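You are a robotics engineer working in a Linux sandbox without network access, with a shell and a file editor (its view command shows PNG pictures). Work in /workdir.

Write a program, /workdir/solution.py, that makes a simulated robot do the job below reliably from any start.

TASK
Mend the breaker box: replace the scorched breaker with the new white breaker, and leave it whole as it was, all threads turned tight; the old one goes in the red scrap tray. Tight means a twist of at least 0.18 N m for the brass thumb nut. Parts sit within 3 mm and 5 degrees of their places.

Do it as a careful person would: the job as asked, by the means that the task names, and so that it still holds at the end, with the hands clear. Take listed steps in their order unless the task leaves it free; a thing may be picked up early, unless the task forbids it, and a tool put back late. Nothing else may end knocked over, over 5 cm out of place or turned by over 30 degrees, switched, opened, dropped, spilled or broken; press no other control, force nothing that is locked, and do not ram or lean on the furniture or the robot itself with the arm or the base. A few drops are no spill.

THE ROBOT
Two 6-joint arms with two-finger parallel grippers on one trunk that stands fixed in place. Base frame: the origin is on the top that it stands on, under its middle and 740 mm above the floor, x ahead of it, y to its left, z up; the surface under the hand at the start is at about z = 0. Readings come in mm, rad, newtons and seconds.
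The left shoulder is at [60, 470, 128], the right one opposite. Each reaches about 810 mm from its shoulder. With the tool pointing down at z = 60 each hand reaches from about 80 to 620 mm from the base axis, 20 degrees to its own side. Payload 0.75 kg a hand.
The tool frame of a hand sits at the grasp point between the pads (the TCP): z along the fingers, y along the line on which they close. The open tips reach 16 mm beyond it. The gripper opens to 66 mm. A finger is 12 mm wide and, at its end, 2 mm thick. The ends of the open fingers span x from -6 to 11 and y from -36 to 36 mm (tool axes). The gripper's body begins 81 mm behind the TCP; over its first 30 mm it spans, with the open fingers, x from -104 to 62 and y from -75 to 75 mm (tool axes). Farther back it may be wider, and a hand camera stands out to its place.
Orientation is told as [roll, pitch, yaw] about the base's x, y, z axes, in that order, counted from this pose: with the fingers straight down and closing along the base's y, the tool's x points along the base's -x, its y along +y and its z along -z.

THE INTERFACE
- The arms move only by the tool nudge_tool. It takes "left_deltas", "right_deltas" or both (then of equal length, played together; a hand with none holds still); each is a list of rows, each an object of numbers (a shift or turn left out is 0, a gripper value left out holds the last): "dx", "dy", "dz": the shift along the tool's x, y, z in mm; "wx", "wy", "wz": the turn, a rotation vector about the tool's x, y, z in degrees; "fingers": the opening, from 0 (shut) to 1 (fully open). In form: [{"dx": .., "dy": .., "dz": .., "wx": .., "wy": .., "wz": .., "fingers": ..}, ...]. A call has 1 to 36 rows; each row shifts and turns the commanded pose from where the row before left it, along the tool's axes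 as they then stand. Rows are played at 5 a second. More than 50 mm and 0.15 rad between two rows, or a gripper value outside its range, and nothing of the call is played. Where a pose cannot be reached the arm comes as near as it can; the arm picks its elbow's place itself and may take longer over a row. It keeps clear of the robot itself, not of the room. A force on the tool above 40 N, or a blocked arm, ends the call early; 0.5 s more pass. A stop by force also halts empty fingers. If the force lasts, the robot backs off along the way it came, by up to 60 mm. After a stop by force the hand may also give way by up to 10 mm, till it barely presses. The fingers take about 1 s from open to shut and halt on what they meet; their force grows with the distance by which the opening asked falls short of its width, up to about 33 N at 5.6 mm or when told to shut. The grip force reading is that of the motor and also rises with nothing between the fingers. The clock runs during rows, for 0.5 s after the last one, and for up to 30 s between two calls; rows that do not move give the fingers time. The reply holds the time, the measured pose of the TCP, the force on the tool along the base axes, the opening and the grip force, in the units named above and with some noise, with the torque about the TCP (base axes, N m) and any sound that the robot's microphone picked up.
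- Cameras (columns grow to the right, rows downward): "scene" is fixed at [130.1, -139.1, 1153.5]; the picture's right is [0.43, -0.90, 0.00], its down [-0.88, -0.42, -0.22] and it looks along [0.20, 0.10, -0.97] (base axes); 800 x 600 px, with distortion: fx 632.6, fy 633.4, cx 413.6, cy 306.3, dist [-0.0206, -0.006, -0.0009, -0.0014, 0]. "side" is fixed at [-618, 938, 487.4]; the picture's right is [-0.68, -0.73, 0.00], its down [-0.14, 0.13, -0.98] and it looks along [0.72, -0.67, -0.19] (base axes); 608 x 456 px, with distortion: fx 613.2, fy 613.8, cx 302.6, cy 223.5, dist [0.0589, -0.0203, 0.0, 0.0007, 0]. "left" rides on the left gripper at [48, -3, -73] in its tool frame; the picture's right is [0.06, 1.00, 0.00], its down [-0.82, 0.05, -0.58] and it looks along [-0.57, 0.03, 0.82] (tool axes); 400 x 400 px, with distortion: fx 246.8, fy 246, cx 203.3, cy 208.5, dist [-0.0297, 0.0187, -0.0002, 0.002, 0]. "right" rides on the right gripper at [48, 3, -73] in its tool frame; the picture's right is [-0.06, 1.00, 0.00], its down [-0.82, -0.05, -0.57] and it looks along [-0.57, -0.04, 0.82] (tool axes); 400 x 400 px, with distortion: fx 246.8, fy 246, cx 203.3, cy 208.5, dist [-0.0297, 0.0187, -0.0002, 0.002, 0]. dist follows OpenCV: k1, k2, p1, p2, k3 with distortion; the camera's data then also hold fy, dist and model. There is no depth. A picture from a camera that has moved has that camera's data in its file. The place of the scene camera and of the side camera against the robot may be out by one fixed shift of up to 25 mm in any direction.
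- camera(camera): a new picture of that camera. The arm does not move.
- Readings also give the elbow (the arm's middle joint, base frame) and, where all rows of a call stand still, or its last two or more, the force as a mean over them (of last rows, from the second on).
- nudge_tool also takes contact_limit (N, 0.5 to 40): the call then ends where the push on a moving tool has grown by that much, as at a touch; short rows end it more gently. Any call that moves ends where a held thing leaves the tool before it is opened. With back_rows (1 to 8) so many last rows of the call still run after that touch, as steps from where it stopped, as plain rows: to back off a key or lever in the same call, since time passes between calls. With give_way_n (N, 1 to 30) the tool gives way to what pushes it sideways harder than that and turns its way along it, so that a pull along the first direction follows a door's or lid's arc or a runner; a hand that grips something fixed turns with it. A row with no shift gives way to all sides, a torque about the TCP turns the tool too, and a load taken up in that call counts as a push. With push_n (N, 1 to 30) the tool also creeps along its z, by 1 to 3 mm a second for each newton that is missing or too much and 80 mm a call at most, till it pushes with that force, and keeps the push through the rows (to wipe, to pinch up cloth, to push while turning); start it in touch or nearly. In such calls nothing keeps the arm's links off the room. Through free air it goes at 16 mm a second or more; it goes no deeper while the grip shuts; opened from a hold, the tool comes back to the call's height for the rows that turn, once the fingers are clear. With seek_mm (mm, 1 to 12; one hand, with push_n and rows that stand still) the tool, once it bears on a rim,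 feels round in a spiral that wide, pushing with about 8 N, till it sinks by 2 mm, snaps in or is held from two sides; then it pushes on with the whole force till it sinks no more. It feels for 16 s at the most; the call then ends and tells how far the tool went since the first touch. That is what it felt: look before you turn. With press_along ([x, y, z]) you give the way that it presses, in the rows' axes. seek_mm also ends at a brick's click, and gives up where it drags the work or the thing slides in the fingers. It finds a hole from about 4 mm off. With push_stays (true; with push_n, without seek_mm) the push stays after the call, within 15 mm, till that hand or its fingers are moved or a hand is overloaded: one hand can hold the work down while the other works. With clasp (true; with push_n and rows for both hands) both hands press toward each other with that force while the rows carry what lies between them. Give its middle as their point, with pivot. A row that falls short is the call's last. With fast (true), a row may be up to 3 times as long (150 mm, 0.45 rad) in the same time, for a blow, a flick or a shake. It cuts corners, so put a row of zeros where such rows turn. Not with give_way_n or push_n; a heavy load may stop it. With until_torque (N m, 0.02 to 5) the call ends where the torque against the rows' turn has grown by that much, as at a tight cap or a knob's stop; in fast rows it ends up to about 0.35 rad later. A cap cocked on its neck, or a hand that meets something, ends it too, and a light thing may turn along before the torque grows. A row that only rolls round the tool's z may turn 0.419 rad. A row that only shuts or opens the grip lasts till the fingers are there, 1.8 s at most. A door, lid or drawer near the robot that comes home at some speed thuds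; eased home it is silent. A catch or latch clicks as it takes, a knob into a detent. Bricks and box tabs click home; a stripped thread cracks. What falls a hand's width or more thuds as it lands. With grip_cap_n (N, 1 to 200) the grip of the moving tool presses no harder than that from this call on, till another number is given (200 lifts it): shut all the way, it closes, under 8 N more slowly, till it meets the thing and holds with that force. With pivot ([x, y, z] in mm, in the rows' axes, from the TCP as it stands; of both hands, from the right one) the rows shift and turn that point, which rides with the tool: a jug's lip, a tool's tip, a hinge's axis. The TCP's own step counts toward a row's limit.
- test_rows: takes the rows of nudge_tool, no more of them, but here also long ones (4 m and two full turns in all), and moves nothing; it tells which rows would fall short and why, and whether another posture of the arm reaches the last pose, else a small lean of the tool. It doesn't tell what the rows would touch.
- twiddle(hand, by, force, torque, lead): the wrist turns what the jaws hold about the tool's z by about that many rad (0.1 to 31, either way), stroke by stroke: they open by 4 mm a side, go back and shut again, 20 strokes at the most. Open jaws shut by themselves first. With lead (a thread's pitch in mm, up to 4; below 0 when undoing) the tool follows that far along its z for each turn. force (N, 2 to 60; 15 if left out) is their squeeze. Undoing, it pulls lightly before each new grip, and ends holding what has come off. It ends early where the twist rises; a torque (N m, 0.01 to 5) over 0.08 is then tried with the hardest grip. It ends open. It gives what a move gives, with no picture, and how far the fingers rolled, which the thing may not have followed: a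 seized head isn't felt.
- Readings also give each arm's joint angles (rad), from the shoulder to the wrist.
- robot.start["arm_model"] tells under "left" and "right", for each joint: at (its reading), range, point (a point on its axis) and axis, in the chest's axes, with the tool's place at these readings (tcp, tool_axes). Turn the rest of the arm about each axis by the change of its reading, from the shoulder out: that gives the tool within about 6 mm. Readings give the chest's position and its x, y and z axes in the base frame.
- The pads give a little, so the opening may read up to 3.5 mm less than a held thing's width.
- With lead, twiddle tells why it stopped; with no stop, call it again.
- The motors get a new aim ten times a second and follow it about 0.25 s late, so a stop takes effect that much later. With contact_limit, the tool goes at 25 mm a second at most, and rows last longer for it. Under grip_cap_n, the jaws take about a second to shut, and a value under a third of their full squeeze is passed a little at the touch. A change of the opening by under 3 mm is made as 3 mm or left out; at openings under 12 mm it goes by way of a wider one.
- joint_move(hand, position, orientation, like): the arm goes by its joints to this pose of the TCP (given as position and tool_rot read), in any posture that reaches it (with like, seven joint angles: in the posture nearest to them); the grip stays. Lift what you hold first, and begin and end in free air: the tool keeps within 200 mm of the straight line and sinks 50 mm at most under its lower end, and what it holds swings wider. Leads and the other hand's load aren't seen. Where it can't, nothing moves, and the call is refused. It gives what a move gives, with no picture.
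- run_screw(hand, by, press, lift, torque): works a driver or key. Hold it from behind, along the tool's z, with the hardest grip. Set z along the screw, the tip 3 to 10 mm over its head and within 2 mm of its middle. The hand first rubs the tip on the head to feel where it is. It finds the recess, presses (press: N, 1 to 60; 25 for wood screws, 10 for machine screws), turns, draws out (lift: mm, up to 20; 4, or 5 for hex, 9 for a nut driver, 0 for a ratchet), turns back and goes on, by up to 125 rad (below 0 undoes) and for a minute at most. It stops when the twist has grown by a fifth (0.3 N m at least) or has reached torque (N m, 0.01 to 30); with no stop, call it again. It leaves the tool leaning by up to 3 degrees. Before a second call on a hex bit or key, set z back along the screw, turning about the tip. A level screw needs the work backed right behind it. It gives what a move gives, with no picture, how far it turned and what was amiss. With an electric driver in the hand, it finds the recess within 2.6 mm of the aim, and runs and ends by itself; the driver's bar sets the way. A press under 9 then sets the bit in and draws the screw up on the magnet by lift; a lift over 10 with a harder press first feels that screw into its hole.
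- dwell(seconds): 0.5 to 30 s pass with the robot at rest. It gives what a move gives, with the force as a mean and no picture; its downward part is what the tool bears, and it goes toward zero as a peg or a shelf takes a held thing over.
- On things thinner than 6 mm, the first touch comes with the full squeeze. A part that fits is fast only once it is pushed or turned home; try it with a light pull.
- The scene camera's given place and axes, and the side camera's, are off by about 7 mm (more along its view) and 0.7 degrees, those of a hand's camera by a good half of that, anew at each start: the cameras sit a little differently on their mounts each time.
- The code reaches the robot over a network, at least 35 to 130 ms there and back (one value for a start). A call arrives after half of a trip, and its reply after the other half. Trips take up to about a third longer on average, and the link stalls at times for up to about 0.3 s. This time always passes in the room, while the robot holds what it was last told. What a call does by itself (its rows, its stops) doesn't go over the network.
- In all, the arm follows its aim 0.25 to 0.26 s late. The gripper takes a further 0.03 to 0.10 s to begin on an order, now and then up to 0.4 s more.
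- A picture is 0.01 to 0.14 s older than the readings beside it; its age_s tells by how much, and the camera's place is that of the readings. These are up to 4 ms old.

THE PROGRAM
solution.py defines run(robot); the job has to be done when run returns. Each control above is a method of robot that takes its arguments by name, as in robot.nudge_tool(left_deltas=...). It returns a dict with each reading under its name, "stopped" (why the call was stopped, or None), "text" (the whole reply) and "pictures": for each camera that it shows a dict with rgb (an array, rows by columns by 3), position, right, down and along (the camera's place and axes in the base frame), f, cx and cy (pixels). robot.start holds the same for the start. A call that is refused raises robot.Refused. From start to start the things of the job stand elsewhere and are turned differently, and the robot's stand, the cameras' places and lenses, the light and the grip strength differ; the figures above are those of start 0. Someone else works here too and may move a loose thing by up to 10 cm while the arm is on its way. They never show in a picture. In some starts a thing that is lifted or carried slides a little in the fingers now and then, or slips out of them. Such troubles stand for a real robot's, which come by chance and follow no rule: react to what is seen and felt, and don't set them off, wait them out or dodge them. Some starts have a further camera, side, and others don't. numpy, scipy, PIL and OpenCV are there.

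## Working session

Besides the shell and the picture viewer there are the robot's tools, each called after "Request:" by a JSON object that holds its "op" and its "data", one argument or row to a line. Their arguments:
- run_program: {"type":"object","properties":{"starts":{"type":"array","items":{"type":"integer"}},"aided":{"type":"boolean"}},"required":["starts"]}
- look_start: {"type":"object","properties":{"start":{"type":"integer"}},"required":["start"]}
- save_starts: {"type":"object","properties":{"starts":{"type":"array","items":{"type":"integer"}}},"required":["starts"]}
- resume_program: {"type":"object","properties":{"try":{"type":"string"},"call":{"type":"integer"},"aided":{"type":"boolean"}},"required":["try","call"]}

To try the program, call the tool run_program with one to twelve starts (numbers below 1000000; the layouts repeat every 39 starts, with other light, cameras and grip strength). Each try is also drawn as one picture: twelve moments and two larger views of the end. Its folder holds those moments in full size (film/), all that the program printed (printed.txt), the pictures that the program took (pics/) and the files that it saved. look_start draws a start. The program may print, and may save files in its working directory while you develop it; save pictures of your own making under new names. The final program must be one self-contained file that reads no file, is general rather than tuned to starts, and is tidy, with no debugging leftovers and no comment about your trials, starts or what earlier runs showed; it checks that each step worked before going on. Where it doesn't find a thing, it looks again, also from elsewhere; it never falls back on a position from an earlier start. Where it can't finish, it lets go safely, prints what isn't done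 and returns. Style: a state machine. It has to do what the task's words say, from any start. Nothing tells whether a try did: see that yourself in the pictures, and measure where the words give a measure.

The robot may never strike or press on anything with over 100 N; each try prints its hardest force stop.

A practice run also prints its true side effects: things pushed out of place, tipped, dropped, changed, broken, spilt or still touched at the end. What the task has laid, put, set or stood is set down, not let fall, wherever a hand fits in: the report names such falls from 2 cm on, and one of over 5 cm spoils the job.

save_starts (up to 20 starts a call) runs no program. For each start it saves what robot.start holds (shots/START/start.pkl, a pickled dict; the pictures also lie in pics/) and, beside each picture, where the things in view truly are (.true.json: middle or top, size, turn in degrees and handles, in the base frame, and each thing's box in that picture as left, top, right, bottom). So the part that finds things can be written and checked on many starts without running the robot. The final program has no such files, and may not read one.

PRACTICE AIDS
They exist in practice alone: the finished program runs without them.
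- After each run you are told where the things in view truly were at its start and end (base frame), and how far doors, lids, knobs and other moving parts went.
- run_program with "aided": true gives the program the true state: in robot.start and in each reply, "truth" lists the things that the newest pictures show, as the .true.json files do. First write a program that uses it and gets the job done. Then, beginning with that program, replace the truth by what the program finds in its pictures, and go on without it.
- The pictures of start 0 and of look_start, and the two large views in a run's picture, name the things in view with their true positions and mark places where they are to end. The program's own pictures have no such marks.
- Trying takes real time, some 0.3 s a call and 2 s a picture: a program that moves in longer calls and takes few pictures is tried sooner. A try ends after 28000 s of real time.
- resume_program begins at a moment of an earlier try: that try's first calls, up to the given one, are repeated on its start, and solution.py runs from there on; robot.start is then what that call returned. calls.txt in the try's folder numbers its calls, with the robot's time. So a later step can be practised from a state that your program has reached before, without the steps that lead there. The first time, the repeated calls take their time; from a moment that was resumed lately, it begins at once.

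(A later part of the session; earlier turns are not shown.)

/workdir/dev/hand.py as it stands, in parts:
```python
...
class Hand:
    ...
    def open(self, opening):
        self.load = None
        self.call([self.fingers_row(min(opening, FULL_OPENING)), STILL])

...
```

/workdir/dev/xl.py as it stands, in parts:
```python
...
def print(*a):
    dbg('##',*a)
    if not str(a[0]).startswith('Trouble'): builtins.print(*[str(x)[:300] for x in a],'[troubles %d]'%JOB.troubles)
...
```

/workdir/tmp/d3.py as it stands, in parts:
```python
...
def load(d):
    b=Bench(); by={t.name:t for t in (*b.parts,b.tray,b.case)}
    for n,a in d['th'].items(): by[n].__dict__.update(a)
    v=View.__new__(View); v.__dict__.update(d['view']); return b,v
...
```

View /workdir/runs/041_start214/film.png

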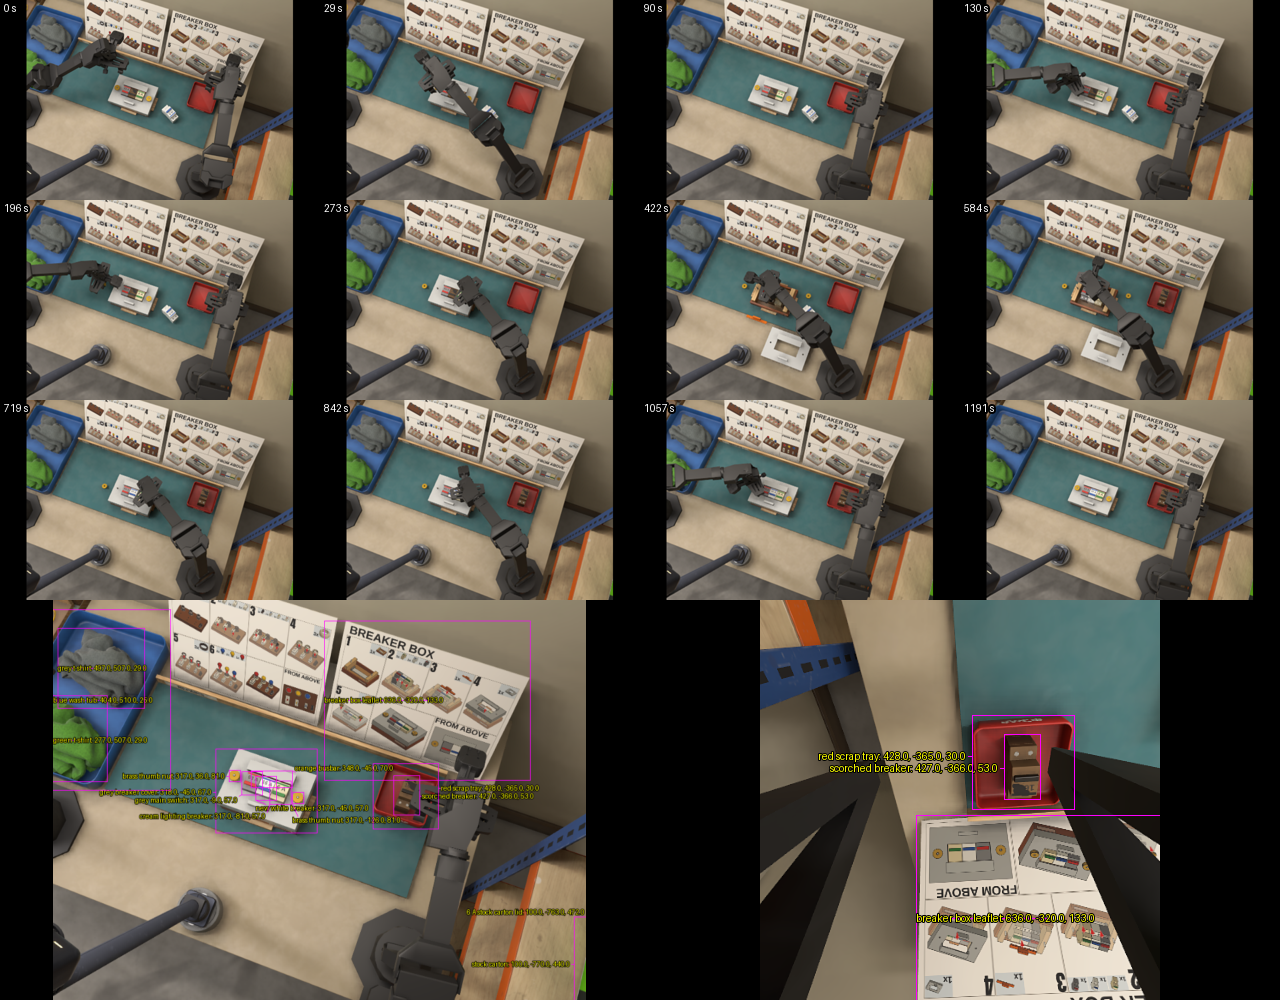

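```bash
cd /workdir; ls runs/041_start214/pics | head -20; ls runs/041_start214/pics | wc -l; cat runs/041_start221/printed.txt; grep -h "   turn" runs/034_start12[5-9]/dbg.txt | cut -c1-200; cat runs/041_start221/pics/$(ls runs/041_start221/pics | grep json | sed -n 12p) | head -c 900
```

```text
000_left.json
000_left.png
000_right.json
000_right.png
000_scene.json
000_scene.png
000_side.json
000_side.png
006_left.json
006_left.png
009_left.json
009_left.png
013_left.json
013_left.png
017_right.json
017_right.png
021_right.json
021_right.png
024_right.json
024_right.png
276
Trouble: the left hand was stopped: left hand out of reach, approached as far as the arm can.
The breaker box is mended.
   turn h 1.5 False 3 3 2 4 7 8 2 0 7 7 6 6 9 0 10 5 6 5 1 4 11 -1 8 8 7 8 1 1 6 10 6 6 5 4
   turn h 0.9 True 3 9 6 4 5 6 5 8 5 0 8 10 5 6 7 5 7 8 3 8 7 7 2 7 2 6 6 9 17 23
   turn h 0.3 True 26 28 36 40
   turn h 1.4 False 5 3 2 1 4 5 6 8 6 5 6 2 5 4 7 10 4 3 3 5 3 8 5 7 2 5 1 4 1 3 3 5 5 5
   turn h 0.6 True 6 8 2 2 9 3 0 3 6 1 1 2 2 1 3 2 4 4 4 5 5 3 5 2 6 7 13 21
   turn h -0.3 True 7 8 20 22 26 29 34 38
   turn h 1.5 False 3 5 3 2 8 4 6 2 7 3 4 7 6 4 6 7 3 3 5 8 5 9 5 7 0 9 8 8 -1 5 4 4 5 5
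   turn h 0.9 True 4 8 7 4 2 4 8 6 4 4 0 9 4 5 6 0 6 7 3 -3 2 6 -2 7 9 15 24
   turn h 0.3 True 32 37
   turn h 1.4 False 2 2 0 7 7 6 6 5 6 6 6 9 5 5 10 4 8 11 4 5 7 9 10 7 7 4 5 3 4 5 4 8 7 6
   turn h 0.6 True 5 8 0 5 3 8 6 3 4 0 7 0 3 5 8 -2 9 4 11 6 0 2 2 4 6 13 21
   turn h -0.2 True 15 22 20 31 35 38
   turn h 1.4 False -1 3 4 10 5 -1 9 8 3 11 3 9 0 6 10 11 8 7 8 10 7 10 -2 9 2 -1 -2 -1 2 -1 2 1 2 7
   turn h 0.8 True 3 1 -2 0 2 5 4 9 2 3 4 4 2 4 4 0 4 2 5 5 3 3 2 5 9 21
   turn h 0.1 True 24 23 29 35 31 30 19 22 9 5 15 26 39 43
   turn h 1.7 False -2 6 6 1 3 6 3 5 2 3 -2 2 4 2 4 4 -3 2 5 1 1 2 4 5 5 3 0 3 3 7 5 2 4 5
   turn h 1.1 True 4 4 3 4 5 5 6 3 3 4 7 6 3 5 1 0 5 3 4 0 2 5 3 3 7 7 10 9 25
   turn h 0.2 True 17 26 30 16 12 8 6 21 31 34 35
   turn h 2.0 False 3 0 1 3 2 7 5 3 6 4 7 6 8 7 5 5 5 6 7 4 -1 7 6 7 1 5 6 -2 -2 2 5 8 5 4
   turn h 1.3 True 9 3 6 4 6 4 1 4 3 4 1 2 6 5 6 5 2 -1 2 2 6 4 7 2 11 14 18
   turn h 0.6 True 23 24 38 34
   turn h 1.7 False 4 10 4 3 7 3 3 6 6 6 6 5 7 3 5 7 10 5 7 6 6 6 3 8 4 4 6 3 8 5 10 2 -1 -1
   turn h 0.8 True 9 6 5 5 7 5 3 4 7 4 11 7 7 7 5 3 7 8 7 6 6 7 5 7 2 8 13 24
   turn h 0.1 True 14 9 20 23 26 32 38
   turn h 1.7 False 2 5 2 2 5 4 6 2 8 4 5 6 4 4 3 2 -2 1 10 7 6 12 9 10 5 6 -3 -2 6 5 6 3 0 1
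   turn h 1.0 True 1 0 6 3 -2 5 1 8 4 6 2 1 4 5 3 1 3 8 2 0 7 1 6 5 5 5 18
   turn h 0.5 True 22 23 29 28 37 37
   turn h 2.1 False 1 6 1 8 6 3 2 9 6 8 6 5 7 4 3 6 8 0 8 5 7 3 9 5 6 9 4 7 0 8 8 4 4 6
   turn h 1.6 False 9 10 4 9 3 3 6 6 3 7 5 7 2 5 5 8 8 6 5 7 2 5 6 6 6 5 5 7 8 6 7 2 7 5
   turn h 0.3 True 7 3 7 9 6 5 7 5 5 5 3 5 7 4 3 6 7 3 9 5 8 6 4 6 5 2 6 3 4 6 13 24
   turn h -0.4 True 16 10 13 11 26 28 30 37
{"position": [60.2, -285.7, 964.4], "right": [0.2723, -0.9622, 0.0], "down": [-0.9071, -0.2566, -0.3338], "along": [0.3211, 0.0909, -0.9427], "f": 805.0, "cx": 413.6, "cy": 306.3, "fy": 806.0, "dist": [-0.0206, -0.006, -0.0009, -0.0014, 0], "model": "radial", "age_s": 0.103}
```

View /workdir/runs/041_start221/film.png

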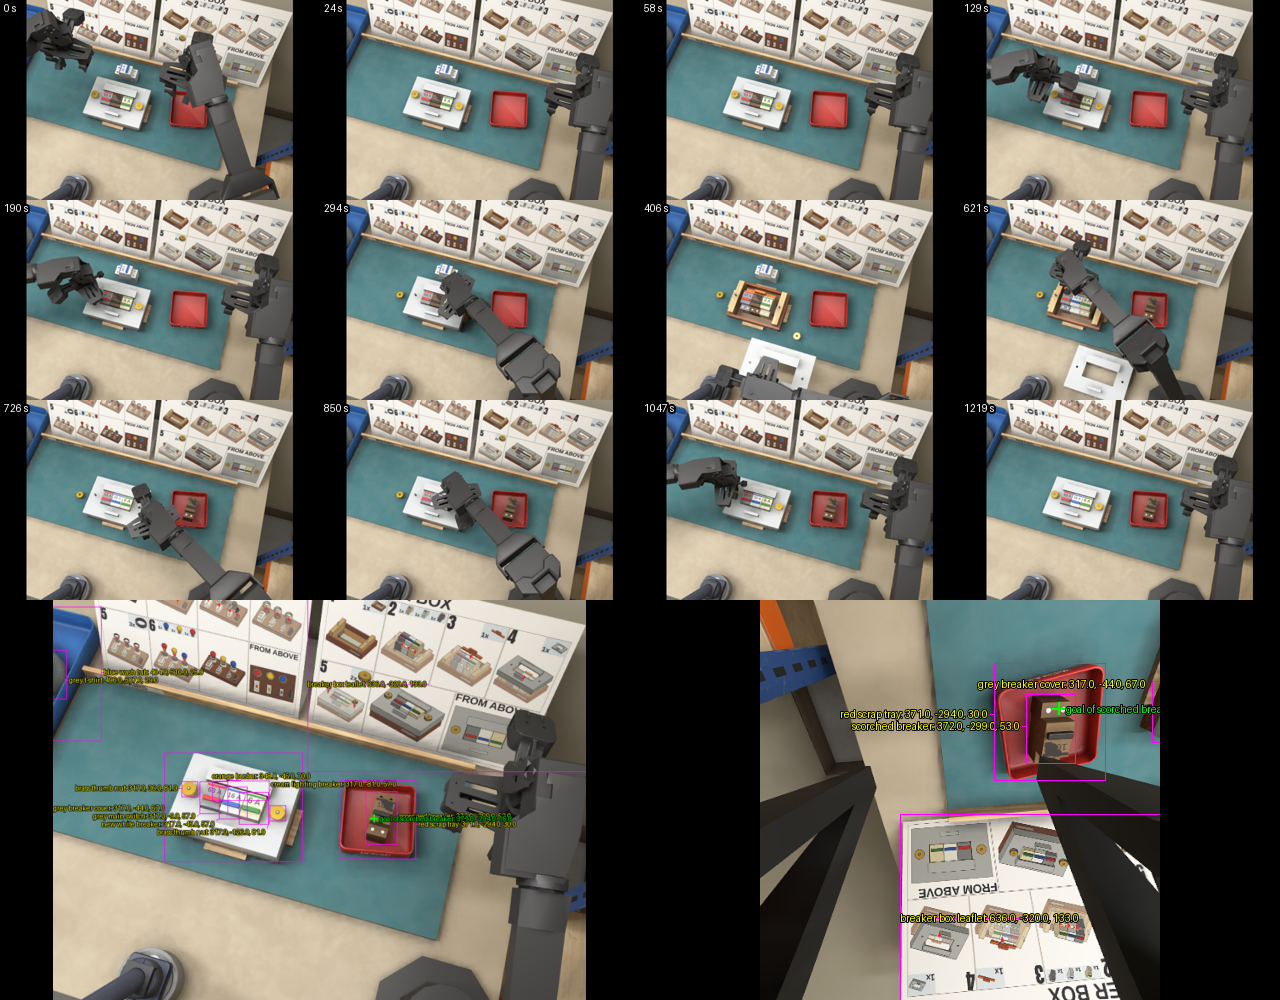

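```bash
cd /workdir; cat > tmp/seq.py <<'EOF'
import sys,glob,json,os
run=sys.argv[1]; side=sys.argv[2]; lo,hi=int(sys.argv[3]),int(sys.argv[4])
for f in sorted(glob.glob(f'runs/{run}/pics/*_{side}.json'),key=lambda f:int(os.path.basename(f).split('_')[0])):
    n=int(os.path.basename(f).split('_')[0])
    if lo<=n<=hi:
        d=json.load(open(f)); print(n,[round(x) for x in d['position']],[round(x,2) for x in d['along']])
EOF
echo 221; python3 tmp/seq.py 041_start221 left 20 2000; echo 214; python3 tmp/seq.py 041_start214 left 20 260
```

```text
221
39 [265, 56, 321] [0.29, -0.48, -0.83]
43 [260, 74, 296] [0.3, -0.5, -0.82]
69 [311, 78, 217] [0.05, -0.55, -0.83]
71 [316, 80, 191] [0.05, -0.57, -0.82]
126 [314, 79, 196] [0.05, -0.56, -0.83]
130 [316, 79, 230] [0.04, -0.57, -0.82]
132 [316, 78, 198] [0.05, -0.57, -0.82]
134 [315, 77, 170] [0.05, -0.57, -0.82]
139 [314, 78, 202] [0.05, -0.56, -0.83]
142 [316, 153, 214] [0.05, -0.56, -0.82]
145 [318, 155, 127] [0.05, -0.57, -0.82]
154 [316, 153, 136] [0.04, -0.56, -0.83]
723 [299, 150, 164] [0.25, -0.52, -0.82]
725 [299, 153, 131] [0.25, -0.52, -0.82]
730 [298, 150, 100] [0.26, -0.51, -0.82]
738 [296, 152, 125] [0.27, -0.52, -0.81]
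741 [318, 77, 212] [0.03, -0.57, -0.82]
743 [314, 77, 202] [0.05, -0.57, -0.82]
744 [314, 78, 202] [0.05, -0.57, -0.82]
747 [313, 78, 193] [0.05, -0.57, -0.82]
756 [313, 79, 189] [0.05, -0.57, -0.82]
769 [314, 82, 230] [0.05, -0.56, -0.82]
771 [314, 80, 192] [0.05, -0.56, -0.83]
783 [314, 81, 171] [0.04, -0.55, -0.83]
792 [314, 80, 170] [0.05, -0.56, -0.83]
799 [314, 80, 170] [0.05, -0.56, -0.82]
805 [314, 80, 170] [0.05, -0.56, -0.82]
811 [313, 81, 170] [0.06, -0.56, -0.82]
852 [313, 81, 166] [0.06, -0.57, -0.82]
884 [314, 83, 167] [0.06, -0.57, -0.82]
906 [312, 81, 189] [0.04, -0.56, -0.83]
214
60 [312, 78, 225] [0.02, -0.58, -0.82]
62 [316, 85, 187] [0.02, -0.58, -0.81]
102 [314, 84, 195] [0.03, -0.59, -0.81]
106 [314, 80, 228] [0.04, -0.6, -0.8]
108 [313, 82, 194] [0.03, -0.59, -0.81]
111 [314, 81, 168] [0.03, -0.59, -0.81]
116 [314, 82, 201] [0.03, -0.58, -0.81]
119 [317, 164, 211] [0.03, -0.59, -0.81]
123 [317, 162, 126] [0.02, -0.59, -0.81]
130 [317, 162, 131] [0.03, -0.59, -0.81]
```

```bash
cd /workdir; python3 tmp/seq.py 041_start214 left 260 2000; echo; python3 tmp/seq.py 041_start221 right 22 70; ls runs/041_start221/pics | grep scene.png
```

```text
685 [293, 156, 164] [0.33, -0.48, -0.82]
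687 [293, 155, 129] [0.33, -0.48, -0.81]
690 [290, 152, 102] [0.37, -0.46, -0.81]
700 [281, 167, 240] [0.37, -0.45, -0.81]
703 [238, 225, 209] [0.37, -0.45, -0.81]
708 [330, 170, 155] [-0.13, -0.63, -0.76]
710 [330, 170, 126] [-0.13, -0.63, -0.76]
712 [331, 168, 99] [-0.12, -0.63, -0.77]
716 [331, 168, 119] [-0.14, -0.62, -0.77]
719 [314, 81, 208] [0.03, -0.59, -0.8]
721 [316, 80, 199] [0.03, -0.59, -0.81]
723 [314, 80, 196] [0.02, -0.59, -0.81]
726 [314, 81, 187] [0.02, -0.59, -0.81]
735 [313, 82, 186] [0.03, -0.6, -0.8]
753 [314, 83, 231] [0.04, -0.59, -0.81]
755 [313, 83, 189] [0.02, -0.58, -0.81]
770 [313, 84, 171] [0.03, -0.58, -0.81]
776 [313, 84, 171] [0.03, -0.58, -0.82]
783 [313, 84, 167] [0.04, -0.58, -0.81]
790 [313, 84, 167] [0.04, -0.58, -0.81]
796 [313, 84, 167] [0.05, -0.58, -0.81]
839 [313, 83, 166] [0.04, -0.58, -0.81]
869 [313, 82, 166] [0.04, -0.58, -0.81]
888 [312, 84, 187] [0.04, -0.59, -0.81]

25 [263, -438, 363] [0.56, -0.04, -0.82]
49 [355, -151, 264] [0.42, 0.39, -0.82]
54 [342, -120, 231] [0.47, 0.4, -0.79]
60 [290, -326, 284] [0.58, 0.24, -0.78]
64 [308, -324, 259] [0.59, 0.23, -0.78]
000_scene.png
026_scene.png
027_scene.png
034_scene.png
035_scene.png
046_scene.png
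057_scene.png
```

```bash
cd /workdir; cat dev/bx.sh; cat tmp/x_drop2.py; cat dev/tr.sh
```

```text
#!/bin/bash
# dev build:  [X=extra.py] bx.sh [run state[#k] [then]]
cd /workdir; (cat dev/head.py dev/geom.py; echo; echo; cat dev/vis.py; echo; echo; cat dev/hand.py; echo; echo; cat dev/parts.py; echo; echo; cat dev/job.py dev/xl.py; python3 - $1 $2 $3 <<'Q'
import sys,pickle,base64
a=sys.argv[1:]
if a:
    nm,_,k=a[1].partition('#')
    m=[m for m in pickle.load(open('runs/%s/marks.pkl'%a[0],'rb')) if m[0]==nm][int(k or 0)]
    print('RESUME=%r'%base64.b64encode(pickle.dumps((m[0].split(':')[0],)+m[1:]))); print('THEN=%r'%(a[2] if len(a)>2 else None)); print('resume',a[0],'call',m[1],file=sys.stderr)
else: print('RESUME=None')
Q
[ -n "$X" ] && cat $X) > solution.py; python3 -m py_compile solution.py
# dev only: drop loads on purpose to exercise the recovery
_follow=Hand.follow; PLAN=None; MOST_STEPS=135; MOST_TROUBLES=10
_step=Job.step; CUR=[None]
def _sp(self,state):
    if self.bench.busbar.done: print('busbar home'); return None
    CUR[0]=state.__name__; return _step(self,state)
Job.step=_sp
def _f(self,way,*a,**k):
    global PLAN
    if PLAN is None:
        rng=np.random.default_rng(int(abs(sum(JOB.robot.start['left_joint angles'])+sum(JOB.robot.start['right_position']))*1000))
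        PLAN={('cover','park'):int(rng.integers(1,8)),('busbar','insert'):int(rng.integers(3,7))}; dbg('PLAN',PLAN)
    key=self.load and (self.load.name.split()[0],CUR[0])
    if key in PLAN and way is not None:
        if PLAN[key]<=len(way):
            _follow(self,way[:PLAN.pop(key)],free=False)
            self.call([self.fingers_row(min(66,self.width+8)),STILL,STILL,self.fingers_row(0),STILL])
            dbg('DROP',key,self.pose[:3,3]); raise Trouble('injected: held thing left tool')
        PLAN[key]-=len(way)
    return _follow(self,way,*a,**k)
Hand.follow=_f
#!/bin/bash
# troubles of a run
for d in /workdir/runs/$1_*; do echo "$(basename $d): $(awk '/^==/{s=$2" "$3} /^## /{sub(/^## (Trouble: )?/,""); printf "[%s] %s ", s, $0}' $d/dbg.txt | sed 's/the //g' | cut -c1-${2:-600})"; done
```

```bash
cd /workdir; X=tmp/x_drop2.py dev/bx.sh
```

```text
(no output)
```

Request:
{"op": "run_program", "data": {
  "starts": [221,157,158,159,160,161,162,163],
  "aided": true
}}

```text
start 221: the program ran to its end; ended at 1729 s after 793 calls; force stops 0; side effects: none; picture: runs/042_start221/film.png
truly, at the start (base frame, mm): grey breaker cover middle [318.0, -45.0, 67.0], turned -90.0 degrees; grey main switch middle [318.0, -9.0, 57.0], turned -90.0 degrees; new white breaker middle [443.0, -34.0, 49.0], turned 1.0 degrees; cream lighting breaker middle [318.0, -81.0, 57.0], turned -90.0 degrees; orange busbar middle [349.0, -45.0, 70.0], turned -90.0 degrees; brass thumb nut middle [318.0, 36.0, 81.0], turned -90.0 degrees; brass thumb nut middle [318.0, -126.0, 81.0], turned -90.0 degrees; scorched breaker middle [318.0, -45.0, 57.0], turned -90.0 degrees; red scrap tray inside top [371.0, -294.0, 16.0], turned -79.0 degrees;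 wooden breaker case middle [318.0, -45.0, 51.0], turned -90.0 degrees; teal kit board middle [358.0, -45.0, 19.0], turned -90.0 degrees; red scrap tray middle [371.0, -294.0, 30.0], turned -79.0 degrees; fuse board leaflet middle [636.0, 120.0, 133.0], turned -90.0 degrees; breaker box leaflet middle [636.0, -320.0, 133.0], turned -90.0 degrees
truly, at the end (base frame, mm): grey breaker cover middle [107.0, -195.0, 24.0], turned -91.0 degrees; grey main switch middle [318.0, -9.0, 57.0], turned -90.0 degrees; new white breaker middle [317.0, -45.0, 57.0], turned -90.0 degrees; cream lighting breaker middle [317.0, -81.0, 57.0], turned -90.0 degrees; orange busbar middle [126.0, 73.0, 6.0], turned 33.0 degrees; brass thumb nut middle [321.0, 110.0, 20.0], turned 19.0 degrees; brass thumb nut middle [250.0, -209.0, 20.0], turned -36.0 degrees; scorched breaker middle [370.0, -298.0, 53.0], turned -90.0 degrees; red scrap tray inside top [371.0, -294.0, 16.0], turned -79.0 degrees; blue wash tub middle [404.0, 510.0, 25.0], turned -90.0 degrees; red scrap tray middle [371.0, -294.0, 30.0], turned -79.0 degrees; grey t-shirt middle [496.0, 507.0, 29.0], its own corners (two of the hem, then the upper outer ends) [[411.0, 506.0, 6.0], [494.0, 474.0, 18.0], [474.0, 607.0, 5.0], [481.0, 433.0, 5.0]], the middle of its top edge [563.0, 594.0, 7.0], 19% lying open; breaker box leaflet middle [636.0, -320.0, 133.0], turned -90.0 degrees; stock carton middle [100.0, -770.0, 440.0], turned -180.0 degrees
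Not done: the left thumb nut, the right thumb nut, the cover, the busbar. [troubles 7]

start 157: the program ran to its end; ended at 1535 s after 832 calls; force stops 0; side effects: none; picture: runs/042_start157/film.png
truly, at the start (base frame, mm): grey breaker cover middle [318.0, -45.0, 67.0], turned -90.0 degrees; grey main switch middle [318.0, -9.0, 57.0], turned -90.0 degrees; new white breaker middle [458.0, -241.0, 49.0], turned -109.0 degrees; cream lighting breaker middle [318.0, -81.0, 57.0], turned -90.0 degrees; orange busbar middle [349.0, -45.0, 70.0], turned -90.0 degrees; brass thumb nut middle [318.0, 36.0, 81.0], turned -90.0 degrees; brass thumb nut middle [318.0, -126.0, 81.0], turned -90.0 degrees; scorched breaker middle [318.0, -45.0, 57.0], turned -90.0 degrees; red scrap tray inside top [428.0, -365.0, 16.0], turned -90.0 degrees; wooden breaker case middle [318.0, -45.0, 51.0], turned -90.0 degrees; red scrap tray middle [428.0, -365.0, 30.0], turned -90.0 degrees; teal kit board middle [358.0, -45.0, 19.0], turned -90.0 degrees; breaker box leaflet middle [636.0, -320.0, 133.0], turned -90.0 degrees; fuse board leaflet middle [636.0, 120.0, 133.0], turned -90.0 degrees
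truly, at the end (base frame, mm): grey breaker cover middle [102.0, -193.0, 24.0], turned -90.0 degrees; grey main switch middle [317.0, -9.0, 57.0], turned -90.0 degrees; new white breaker middle [317.0, -45.0, 57.0], turned -90.0 degrees; cream lighting breaker middle [317.0, -81.0, 57.0], turned -90.0 degrees; orange busbar middle [188.0, -3.0, 10.0], turned 90.0 degrees; brass thumb nut middle [320.0, 111.0, 20.0], turned 12.0 degrees; brass thumb nut middle [319.0, -209.0, 20.0], turned -1.0 degrees; scorched breaker middle [425.0, -367.0, 53.0], turned -90.0 degrees; red scrap tray inside top [428.0, -365.0, 16.0], turned -90.0 degrees; red scrap tray middle [428.0, -365.0, 30.0], turned -90.0 degrees; blue wash tub middle [404.0, 510.0, 25.0], turned -90.0 degrees; breaker box leaflet middle [636.0, -320.0, 133.0], turned -90.0 degrees; stock carton middle [100.0, -770.0, 440.0], turned -180.0 degrees
Not done: the left thumb nut, the right thumb nut, the cover, the busbar. [troubles 2]

start 158: the program ran to its end; ended at 1611 s after 819 calls; force stops 0; side effects: none; picture: runs/042_start158/film.png
truly, at the start (base frame, mm): grey breaker cover middle [318.0, -45.0, 67.0], turned -90.0 degrees; grey main switch middle [318.0, -9.0, 57.0], turned -90.0 degrees; new white breaker middle [360.0, -208.0, 49.0], turned -170.0 degrees; cream lighting breaker middle [318.0, -81.0, 57.0], turned -90.0 degrees; orange busbar middle [349.0, -45.0, 70.0], turned -90.0 degrees; brass thumb nut middle [318.0, 36.0, 81.0], turned -90.0 degrees; brass thumb nut middle [318.0, -126.0, 81.0], turned -90.0 degrees; scorched breaker middle [318.0, -45.0, 57.0], turned -90.0 degrees; red scrap tray inside top [428.0, -365.0, 16.0], turned -90.0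 degrees; wooden breaker case middle [318.0, -45.0, 51.0], turned -90.0 degrees; teal kit board middle [358.0, -45.0, 19.0], turned -90.0 degrees; fuse board leaflet middle [636.0, 120.0, 133.0], turned -90.0 degrees; red scrap tray middle [428.0, -365.0, 30.0], turned -90.0 degrees; breaker box leaflet middle [636.0, -320.0, 133.0], turned -90.0 degrees
truly, at the end (base frame, mm): grey breaker cover middle [105.0, -196.0, 24.0], turned -89.0 degrees; grey main switch middle [317.0, -9.0, 57.0], turned -90.0 degrees; new white breaker middle [317.0, -45.0, 57.0], turned -90.0 degrees; cream lighting breaker middle [317.0, -81.0, 57.0], turned -90.0 degrees; orange busbar middle [201.0, -4.0, 18.0], turned -90.0 degrees; brass thumb nut middle [312.0, 120.0, 20.0], turned 26.0 degrees; brass thumb nut middle [281.0, -202.0, 20.0], turned 20.0 degrees; scorched breaker middle [427.0, -367.0, 53.0], turned -91.0 degrees; red scrap tray inside top [428.0, -365.0, 16.0], turned -90.0 degrees; red scrap tray middle [428.0, -365.0, 30.0], turned -90.0 degrees; breaker box leaflet middle [636.0, -320.0, 133.0], turned -90.0 degrees; stock carton middle [100.0, -770.0, 440.0], turned -180.0 degrees; 6 A stock carton lid middle [100.0, -763.0, 472.0], turned to -0.0 degrees (shut 0.0, open 170.0)
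truly, parts that move: 6 A stock carton lid turns from 0 (shut) to 170 (open) degrees: -0 at the start, -0 to -0 on the way, -0 at the end
Not done: the left thumb nut, the right thumb nut, the cover, the busbar. [troubles 7]

start 159: the program ran to its end; ended at 1175 s after 632 calls; force stops 0; side effects: none; picture: runs/042_start159/film.png
truly, at the start (base frame, mm): grey breaker cover middle [318.0, -45.0, 67.0], turned -90.0 degrees; grey main switch middle [318.0, -9.0, 57.0], turned -90.0 degrees; new white breaker middle [464.0, -202.0, 49.0], turned 151.0 degrees; cream lighting breaker middle [318.0, -81.0, 57.0], turned -90.0 degrees; orange busbar middle [349.0, -45.0, 70.0], turned -90.0 degrees; brass thumb nut middle [318.0, 36.0, 81.0], turned -90.0 degrees; brass thumb nut middle [318.0, -126.0, 81.0], turned -90.0 degrees; scorched breaker middle [318.0, -45.0, 57.0], turned -90.0 degrees; red scrap tray inside top [322.0, -268.0, 16.0], turned -113.0 degrees; wooden breaker case middle [318.0, -45.0, 51.0], turned -90.0 degrees; teal kit board middle [358.0, -45.0, 19.0], turned -90.0 degrees; red scrap tray middle [322.0, -268.0, 30.0], turned -113.0 degrees; breaker box leaflet middle [636.0, -320.0, 133.0], turned -90.0 degrees; fuse board leaflet middle [636.0, 120.0, 133.0], turned -90.0 degrees
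truly, at the end (base frame, mm): grey breaker cover middle [107.0, -196.0, 24.0], turned -93.0 degrees; grey main switch middle [317.0, -9.0, 57.0], turned -90.0 degrees; new white breaker middle [317.0, -45.0, 57.0], turned -90.0 degrees; cream lighting breaker middle [317.0, -81.0, 57.0], turned -90.0 degrees; orange busbar middle [348.0, -46.0, 70.0], turned -90.0 degrees; brass thumb nut middle [313.0, 120.0, 20.0], turned 23.0 degrees; brass thumb nut middle [454.0, -113.0, 20.0], turned -2.0 degrees; scorched breaker middle [320.0, -271.0, 53.0], turned -89.0 degrees; red scrap tray inside top [322.0, -268.0, 16.0], turned -113.0 degrees; wooden breaker case middle [317.0, -45.0, 51.0], turned -90.0 degrees; teal kit board middle [358.0, -45.0, 19.0], turned -90.0 degrees; red scrap tray middle [322.0, -268.0, 30.0], turned -113.0 degrees; blue wash tub middle [404.0, 510.0, 25.0], turned -90.0 degrees; fuse board leaflet middle [636.0, 120.0, 133.0], turned -90.0 degrees; breaker box leaflet middle [636.0, -320.0, 133.0], turned -90.0 degrees
busbar home [troubles 4]

start 160: the program ran to its end; ended at 1607 s after 737 calls; force stops 0; side effects: none; picture: runs/042_start160/film.png
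truly, at the start (base frame, mm): grey breaker cover middle [318.0, -45.0, 67.0], turned -90.0 degrees; grey main switch middle [318.0, -9.0, 57.0], turned -90.0 degrees; new white breaker middle [445.0, -151.0, 49.0], turned -147.0 degrees; cream lighting breaker middle [318.0, -81.0, 57.0], turned -90.0 degrees; orange busbar middle [349.0, -45.0, 70.0], turned -90.0 degrees; brass thumb nut middle [318.0, 36.0, 81.0], turned -90.0 degrees; brass thumb nut middle [318.0, -126.0, 81.0], turned -90.0 degrees; scorched breaker middle [318.0, -45.0, 57.0], turned -90.0 degrees; red scrap tray inside top [422.0, -323.0, 16.0], turned -99.0 degrees; wooden breaker case middle [318.0, -45.0, 51.0], turned -90.0 degrees; teal kit board middle [358.0, -45.0, 19.0], turned -90.0 degrees; red scrap tray middle [422.0, -323.0, 30.0], turned -99.0 degrees; fuse board leaflet middle [636.0, 120.0, 133.0], turned -90.0 degrees; breaker box leaflet middle [636.0, -320.0, 133.0], turned -90.0 degrees
truly, at the end (base frame, mm): grey breaker cover middle [98.0, -199.0, 24.0], turned -86.0 degrees; grey main switch middle [317.0, -10.0, 57.0], turned -90.0 degrees; new white breaker middle [317.0, -46.0, 57.0], turned -90.0 degrees; cream lighting breaker middle [318.0, -82.0, 57.0], turned -90.0 degrees; orange busbar middle [224.0, -217.0, 19.0], turned -96.0 degrees; brass thumb nut middle [316.0, 115.0, 20.0], turned 10.0 degrees; brass thumb nut middle [316.0, -205.0, 20.0], turned 2.0 degrees; scorched breaker middle [419.0, -326.0, 53.0], turned -91.0 degrees; red scrap tray inside top [422.0, -323.0, 16.0], turned -99.0 degrees; green t-shirt middle [277.0, 507.0, 29.0], its own corners (two of the hem, then the upper outer ends) [[191.0, 506.0, 6.0], [275.0, 474.0, 18.0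], [254.0, 606.0, 5.0], [261.0, 433.0, 5.0]], the middle of its top edge [343.0, 594.0, 7.0], 19% lying open; blue wash tub middle [404.0, 510.0, 25.0], turned -90.0 degrees; red scrap tray middle [422.0, -323.0, 30.0], turned -99.0 degrees; breaker box leaflet middle [636.0, -320.0, 133.0], turned -90.0 degrees; stock carton middle [100.0, -770.0, 440.0], turned -180.0 degrees; 6 A stock carton lid middle [100.0, -763.0, 472.0], turned to -0.0 degrees (shut 0.0, open 170.0)
truly, parts that move: 6 A stock carton lid turns from 0 (shut) to 170 (open) degrees: -0 at the start, -0 to -0 on the way, -0 at the end
Not done: the left thumb nut, the right thumb nut, the cover, the busbar. [troubles 8]

start 161: the program ran to its end; ended at 1385 s after 736 calls; force stops 0; side effects: none; picture: runs/042_start161/film.png
truly, at the start (base frame, mm): grey breaker cover middle [318.0, -45.0, 67.0], turned -90.0 degrees; grey main switch middle [318.0, -9.0, 57.0], turned -90.0 degrees; new white breaker middle [460.0, -156.0, 49.0], turned -52.0 degrees; cream lighting breaker middle [318.0, -81.0, 57.0], turned -90.0 degrees; orange busbar middle [349.0, -45.0, 70.0], turned -90.0 degrees; brass thumb nut middle [318.0, 36.0, 81.0], turned -90.0 degrees; brass thumb nut middle [318.0, -126.0, 81.0], turned -90.0 degrees; scorched breaker middle [318.0, -45.0, 57.0], turned -90.0 degrees; red scrap tray inside top [428.0, -365.0, 16.0], turned -90.0 degrees; grey t-shirt middle [496.0, 507.0, 29.0], its own corners (two of the hem, then the upper outer ends) [[411.0, 506.0, 6.0], [494.0, 474.0, 18.0], [474.0, 607.0, 5.0], [481.0, 433.0, 5.0]], the middle of its top edge [563.0, 594.0, 7.0], 19% lying open; blue wash tub middle [404.0, 510.0, 25.0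], turned -90.0 degrees; red scrap tray middle [428.0, -365.0, 30.0], turned -90.0 degrees; green t-shirt middle [276.0, 507.0, 29.0], its own corners (two of the hem, then the upper outer ends) [[191.0, 506.0, 6.0], [274.0, 474.0, 18.0], [254.0, 607.0, 5.0], [261.0, 433.0, 5.0]], the middle of its top edge [343.0, 594.0, 7.0], 19% lying open; breaker box leaflet middle [636.0, -320.0, 133.0], turned -90.0 degrees; wooden breaker case middle [318.0, -45.0, 51.0], turned -90.0 degrees; teal kit board middle [358.0, -45.0, 19.0], turned -90.0 degrees
truly, at the end (base frame, mm): grey breaker cover middle [103.0, -195.0, 24.0], turned -92.0 degrees; grey main switch middle [317.0, -10.0, 57.0], turned -90.0 degrees; new white breaker middle [317.0, -46.0, 57.0], turned -90.0 degrees; cream lighting breaker middle [317.0, -82.0, 57.0], turned -90.0 degrees; orange busbar middle [349.0, -46.0, 70.0], turned -90.0 degrees; brass thumb nut middle [318.0, 117.0, 20.0], turned 7.0 degrees; brass thumb nut middle [321.0, -203.0, 20.0], turned 9.0 degrees; scorched breaker middle [427.0, -366.0, 53.0], turned -90.0 degrees; red scrap tray inside top [428.0, -365.0, 16.0], turned -90.0 degrees; wooden breaker case middle [317.0, -46.0, 51.0], turned -90.0 degrees; teal kit board middle [358.0, -45.0, 19.0], turned -90.0 degrees; green t-shirt middle [276.0, 507.0, 29.0], its own corners (two of the hem, then the upper outer ends) [[191.0, 506.0, 6.0], [274.0, 474.0, 18.0], [254.0, 607.0, 5.0], [261.0, 433.0, 5.0]], the middle of its top edge [343.0, 594.0, 7.0], 19% lying open; blue wash tub middle [404.0, 510.0, 25.0], turned -90.0 degrees; fuse board leaflet middle [636.0, 120.0, 133.0], turned -90.0 degrees; grey t-shirt middle [496.0, 507.0, 29.0], its own corners (two of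 the hem, then the upper outer ends) [[411.0, 506.0, 6.0], [494.0, 474.0, 18.0], [474.0, 607.0, 5.0], [481.0, 433.0, 5.0]], the middle of its top edge [563.0, 594.0, 7.0], 19% lying open; red scrap tray middle [428.0, -365.0, 30.0], turned -90.0 degrees
busbar home [troubles 4]

start 162: the program ran to its end; ended at 1030 s after 579 calls; force stops 0; side effects: none; picture: runs/042_start162/film.png
truly, at the start (base frame, mm): grey breaker cover middle [318.0, -45.0, 67.0], turned -90.0 degrees; grey main switch middle [318.0, -9.0, 57.0], turned -90.0 degrees; new white breaker middle [444.0, -205.0, 49.0], turned -5.0 degrees; cream lighting breaker middle [318.0, -81.0, 57.0], turned -90.0 degrees; orange busbar middle [349.0, -45.0, 70.0], turned -90.0 degrees; brass thumb nut middle [318.0, 36.0, 81.0], turned -90.0 degrees; brass thumb nut middle [318.0, -126.0, 81.0], turned -90.0 degrees; scorched breaker middle [318.0, -45.0, 57.0], turned -90.0 degrees; red scrap tray inside top [428.0, -365.0, 16.0], turned -90.0 degrees; wooden breaker case middle [318.0, -45.0, 51.0], turned -90.0 degrees; teal kit board middle [358.0, -45.0, 19.0], turned -90.0 degrees; fuse board leaflet middle [636.0, 120.0, 133.0], turned -90.0 degrees; red scrap tray middle [428.0, -365.0, 30.0], turned -90.0 degrees; breaker box leaflet middle [636.0, -320.0, 133.0], turned -90.0 degrees
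truly, at the end (base frame, mm): grey breaker cover middle [94.0, -194.0, 24.0], turned -95.0 degrees; grey main switch middle [318.0, -9.0, 57.0], turned -90.0 degrees; new white breaker middle [317.0, -45.0, 57.0], turned -90.0 degrees; cream lighting breaker middle [317.0, -81.0, 57.0], turned -90.0 degrees; orange busbar middle [349.0, -45.0, 70.0], turned -90.0 degrees; brass thumb nut middle [318.0, 119.0, 20.0], turned 11.0 degrees; brass thumb nut middle [315.0, -203.0, 20.0], turned 11.0 degrees; scorched breaker middle [427.0, -365.0, 53.0], turned -90.0 degrees; red scrap tray inside top [428.0, -365.0, 16.0], turned -90.0 degrees; wooden breaker case middle [317.0, -45.0, 51.0], turned -90.0 degrees; teal kit board middle [358.0, -45.0, 19.0], turned -90.0 degrees; green t-shirt middle [276.0, 507.0, 29.0], its own corners (two of the hem, then the upper outer ends) [[191.0, 506.0, 6.0], [274.0, 474.0, 18.0], [254.0, 607.0, 5.0], [261.0, 433.0, 5.0]], the middle of its top edge [343.0, 594.0, 7.0], 19% lying open; blue wash tub middle [404.0, 510.0, 25.0], turned -90.0 degrees; fuse board leaflet middle [636.0, 120.0, 133.0], turned -90.0 degrees; grey t-shirt middle [496.0, 507.0, 29.0], its own corners (two of the hem, then the upper outer ends) [[411.0, 506.0, 6.0], [494.0, 474.0, 18.0], [474.0, 607.0, 5.0], [481.0, 433.0, 5.0]], the middle of its top edge [563.0, 594.0, 7.0], 19% lying open; red scrap tray middle [428.0, -365.0, 30.0], turned -90.0 degrees
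busbar home [troubles 4]

start 163: the program ran to its end; ended at 986 s after 579 calls; force stops 0; side effects: none; picture: runs/042_start163/film.png
truly, at the start (base frame, mm): grey breaker cover middle [318.0, -45.0, 67.0], turned -90.0 degrees; grey main switch middle [318.0, -9.0, 57.0], turned -90.0 degrees; new white breaker middle [434.0, -209.0, 49.0], turned 69.0 degrees; cream lighting breaker middle [318.0, -81.0, 57.0], turned -90.0 degrees; orange busbar middle [349.0, -45.0, 70.0], turned -90.0 degrees; brass thumb nut middle [318.0, 36.0, 81.0], turned -90.0 degrees; brass thumb nut middle [318.0, -126.0, 81.0], turned -90.0 degrees; scorched breaker middle [318.0, -45.0, 57.0], turned -90.0 degrees; red scrap tray inside top [428.0, -365.0, 16.0], turned -90.0 degrees; wooden breaker case middle [318.0, -45.0, 51.0], turned -90.0 degrees; teal kit board middle [358.0, -45.0, 19.0], turned -90.0 degrees; red scrap tray middle [428.0, -365.0, 30.0], turned -90.0 degrees; fuse board leaflet middle [636.0, 120.0, 133.0], turned -90.0 degrees; breaker box leaflet middle [636.0, -320.0, 133.0], turned -90.0 degrees
truly, at the end (base frame, mm): grey breaker cover middle [104.0, -193.0, 24.0], turned -91.0 degrees; grey main switch middle [317.0, -9.0, 57.0], turned -90.0 degrees; new white breaker middle [317.0, -45.0, 57.0], turned -90.0 degrees; cream lighting breaker middle [318.0, -81.0, 57.0], turned -90.0 degrees; orange busbar middle [349.0, -45.0, 70.0], turned -90.0 degrees; brass thumb nut middle [317.0, 117.0, 20.0], turned 26.0 degrees; brass thumb nut middle [314.0, -206.0, 20.0], turned 1.0 degrees; scorched breaker middle [427.0, -368.0, 53.0], turned -90.0 degrees; red scrap tray inside top [428.0, -365.0, 16.0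], turned -90.0 degrees; wooden breaker case middle [317.0, -45.0, 51.0], turned -90.0 degrees; teal kit board middle [358.0, -45.0, 19.0], turned -90.0 degrees; blue wash tub middle [404.0, 510.0, 25.0], turned -90.0 degrees; fuse board leaflet middle [636.0, 120.0, 133.0], turned -90.0 degrees; red scrap tray middle [428.0, -365.0, 30.0], turned -90.0 degrees; breaker box leaflet middle [636.0, -320.0, 133.0], turned -90.0 degrees
busbar home [troubles 3]
```

```bash
cd /workdir; cp dev/old/final_041.py solution.py; dev/tr.sh 042 700; head -30 runs/042_start221/dbg.txt | cut -c1-220
```

```text
042_start157: [park:cover 198] injected: held thing left tool. [insert:busbar 379] injected: held thing left tool. [report:busbar 832] Not done: left thumb nut, right thumb nut, cover, busbar. 
042_start158: [lift:cover 197] right hand was stopped: stopped in row 7 (right hand): held thing left tool; commanded pose is now measured one. [park:cover 222] injected: held thing left tool. [insert:busbar 424] injected: held thing left tool. [take:busbar 435] busbar is not where it was. [take:busbar 488] busbar is not where it was. [take:busbar 504] busbar is not where it was. [take:busbar 521] busbar is not where it was. [report:busbar 819] Not done: left thumb nut, right thumb nut, cover, busbar. 
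042_start159: [park:cover 215] injected: held thing left tool. [insert:busbar 410] injected: held thing left tool. [take:busbar 475] right hand does not get to its goal. [take:busbar 497] right hand does not get to its goal. [press_home:busbar 622] busbar home 
042_start160: [park:cover 202] injected: held thing left tool. [insert:busbar 389] injected: held thing left tool. [park:busbar 420] right hand was stopped: right hand out of reach, approached as far as arm can. [take:busbar 446] busbar is not where it was. [take:busbar 496] busbar is not where it was. [take:busbar 551] busbar is not where it was. [take:busbar 701] busbar is not where it was. [take:busbar 717] grip on busbar is not right. [report:busbar 737] Not done: left thumb nut, right thumb nut, cover, busbar. 
042_start161: [park:cover 197] injected: held thing left tool. [insert:busbar 374] injected: held thing left tool. [take:busbar 389] busbar is not where it was. [take:busbar 411] busbar is not where it was. [press_home:busbar 726] busbar home 
042_start162: [park:cover 212] injected: held thing left tool. [insert:new 334] new breaker does not go into its place. [insert:busbar 447] injected: held thing left tool. [park:busbar 507] busbar is not where it was. [press_home:busbar 569] busbar home 
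042_start163: [park:cover 206] injected: held thing left tool. [insert:busbar 408] injected: held thing left tool. [park:busbar 507] busbar is not where it was. [press_home:busbar 569] busbar home 
042_start221: [find_box: 21] left hand was stopped: left hand out of reach, approached as far as arm can. [park:cover 205] injected: held thing left tool. [insert:busbar 415] injected: held thing left tool. [take:busbar 533] busbar is not where it was. [park:busbar 562] right hand cannot reach its goal. [take:busbar 595] busbar is not where it was. [take:busbar 687] busbar is not where it was. [report:busbar 793] Not done: left thumb nut, right thumb nut, cover, busbar. 
== prepare: 0 t 0.0 shift [0. 0. 0.] [0. 0. 0.]
PLAN {('cover', 'park'): 1, ('busbar', 'insert'): 5}
== find_box: 21 t 24.3 shift [0. 0. 0.] [0. 0. 0.]
   ! 24 {'left hand out of reach, approached as far as the arm can': 'row 19 (row 19: joint 5 at its end (1 is at the shoulder); short by 20.0 mm and 0.035 rad)'}
## Trouble: the left hand was stopped: left hand out of reach, approached as far as the arm can.
== recover: 24 t 30.6 shift [0. 0. 0.] [0. 0. 0.]
== find_box: 26 t 33.1 shift [0. 0. 0.] [0. 0. 0.]
   32 detect breaker box 0.81 371 (array([322.5, -44.1,  50.8]), 0, 2)  5.7s
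   35 detect breaker box 0.79 357 (array([322.2, -44.5,  50. ]), -1, 2)  5.5s
== search:new 35 t 53.4 shift [0.  0.  2.3] [-0.8  1.9  0.8]
   40 box 0.82 276 [-6.1  8.5  0.9  3.3 -3.4  0.6] 0.9s
   40 detect new breaker 0.94 245 (array([442.4, -35.7,  47.1]), 91, 0) [([443.0, -34.0, 49.0], 1.0, 0)] 21.9s
   43 box 0.76 220 [-1.2  0.9 -1.  -0.3 -0.2 -0.5] 0.2s
   43 detect new breaker 0.90 239 (array([442.5, -35.6,  47.4]), 91, 0) [([443.0, -34.0, 49.0], 1.0, 0)] 35.9s
   true [([443.0, -34.0, 49.0], 1.0, 0)]
== search:scrap 43 t 94.9 shift [  2.2 -11.7  -0.1] [-0.5  4.6  0. ]
   48 box 0.99 100 [ 2.3 -7.6  0.5  1.   0.6  0.2] 0.6s
   48 detect scrap tray 1.00 140 (array([ 372.5, -307.5,   23.7]), 11, 2) [([371.0, -294.0, 30.0], -79.0, 0)] 1.2s
   51 box 1.00 25 [ 1.2 -2.2  2.6  1.6  0.9  0.1] 0.1s
   51 detect scrap tray 1.00 140 (array([ 375.5, -305.9,   24.1]), 11, 2) [([371.0, -294.0, 30.0], -79.0, 0)] 1.2s
   true [([371.0, -294.0, 30.0], -79.0, 0)]
== unscrew:left 51 t 136.6 shift [  2.2 -11.7  -0.1] [-0.5  4.6  0. ]
   55 box 0.71 273 [ 0.3  1.1 -1.1  0.1  0.2  0.4] 0.2s
   57 box 0.73 258 [ 0.1  0.   0.  -0.   0.   0. ] 0.3s
   57 left thumb nut 0.72 81 [ 0.   0.1  0.2 -0.  -0.  -0. ] 0.1s
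   stroke (-324.0, 200.0) wrist -162 h 1.1 tq 0.00 w 24.9
   stroke (-324.0, 22) wrist -162 h 2.0 tq -0.02 w 25.2
   stroke (-324.0, 22) wrist -162 h 2.9 tq -0.03 w 25.2
   stroke (-324.0, 22) wrist -161 h 3.8 tq -0.02 w 25.2
   stroke (-324.0, 22) wrist -161 h 4.7 tq -0.01 w 25.2
```

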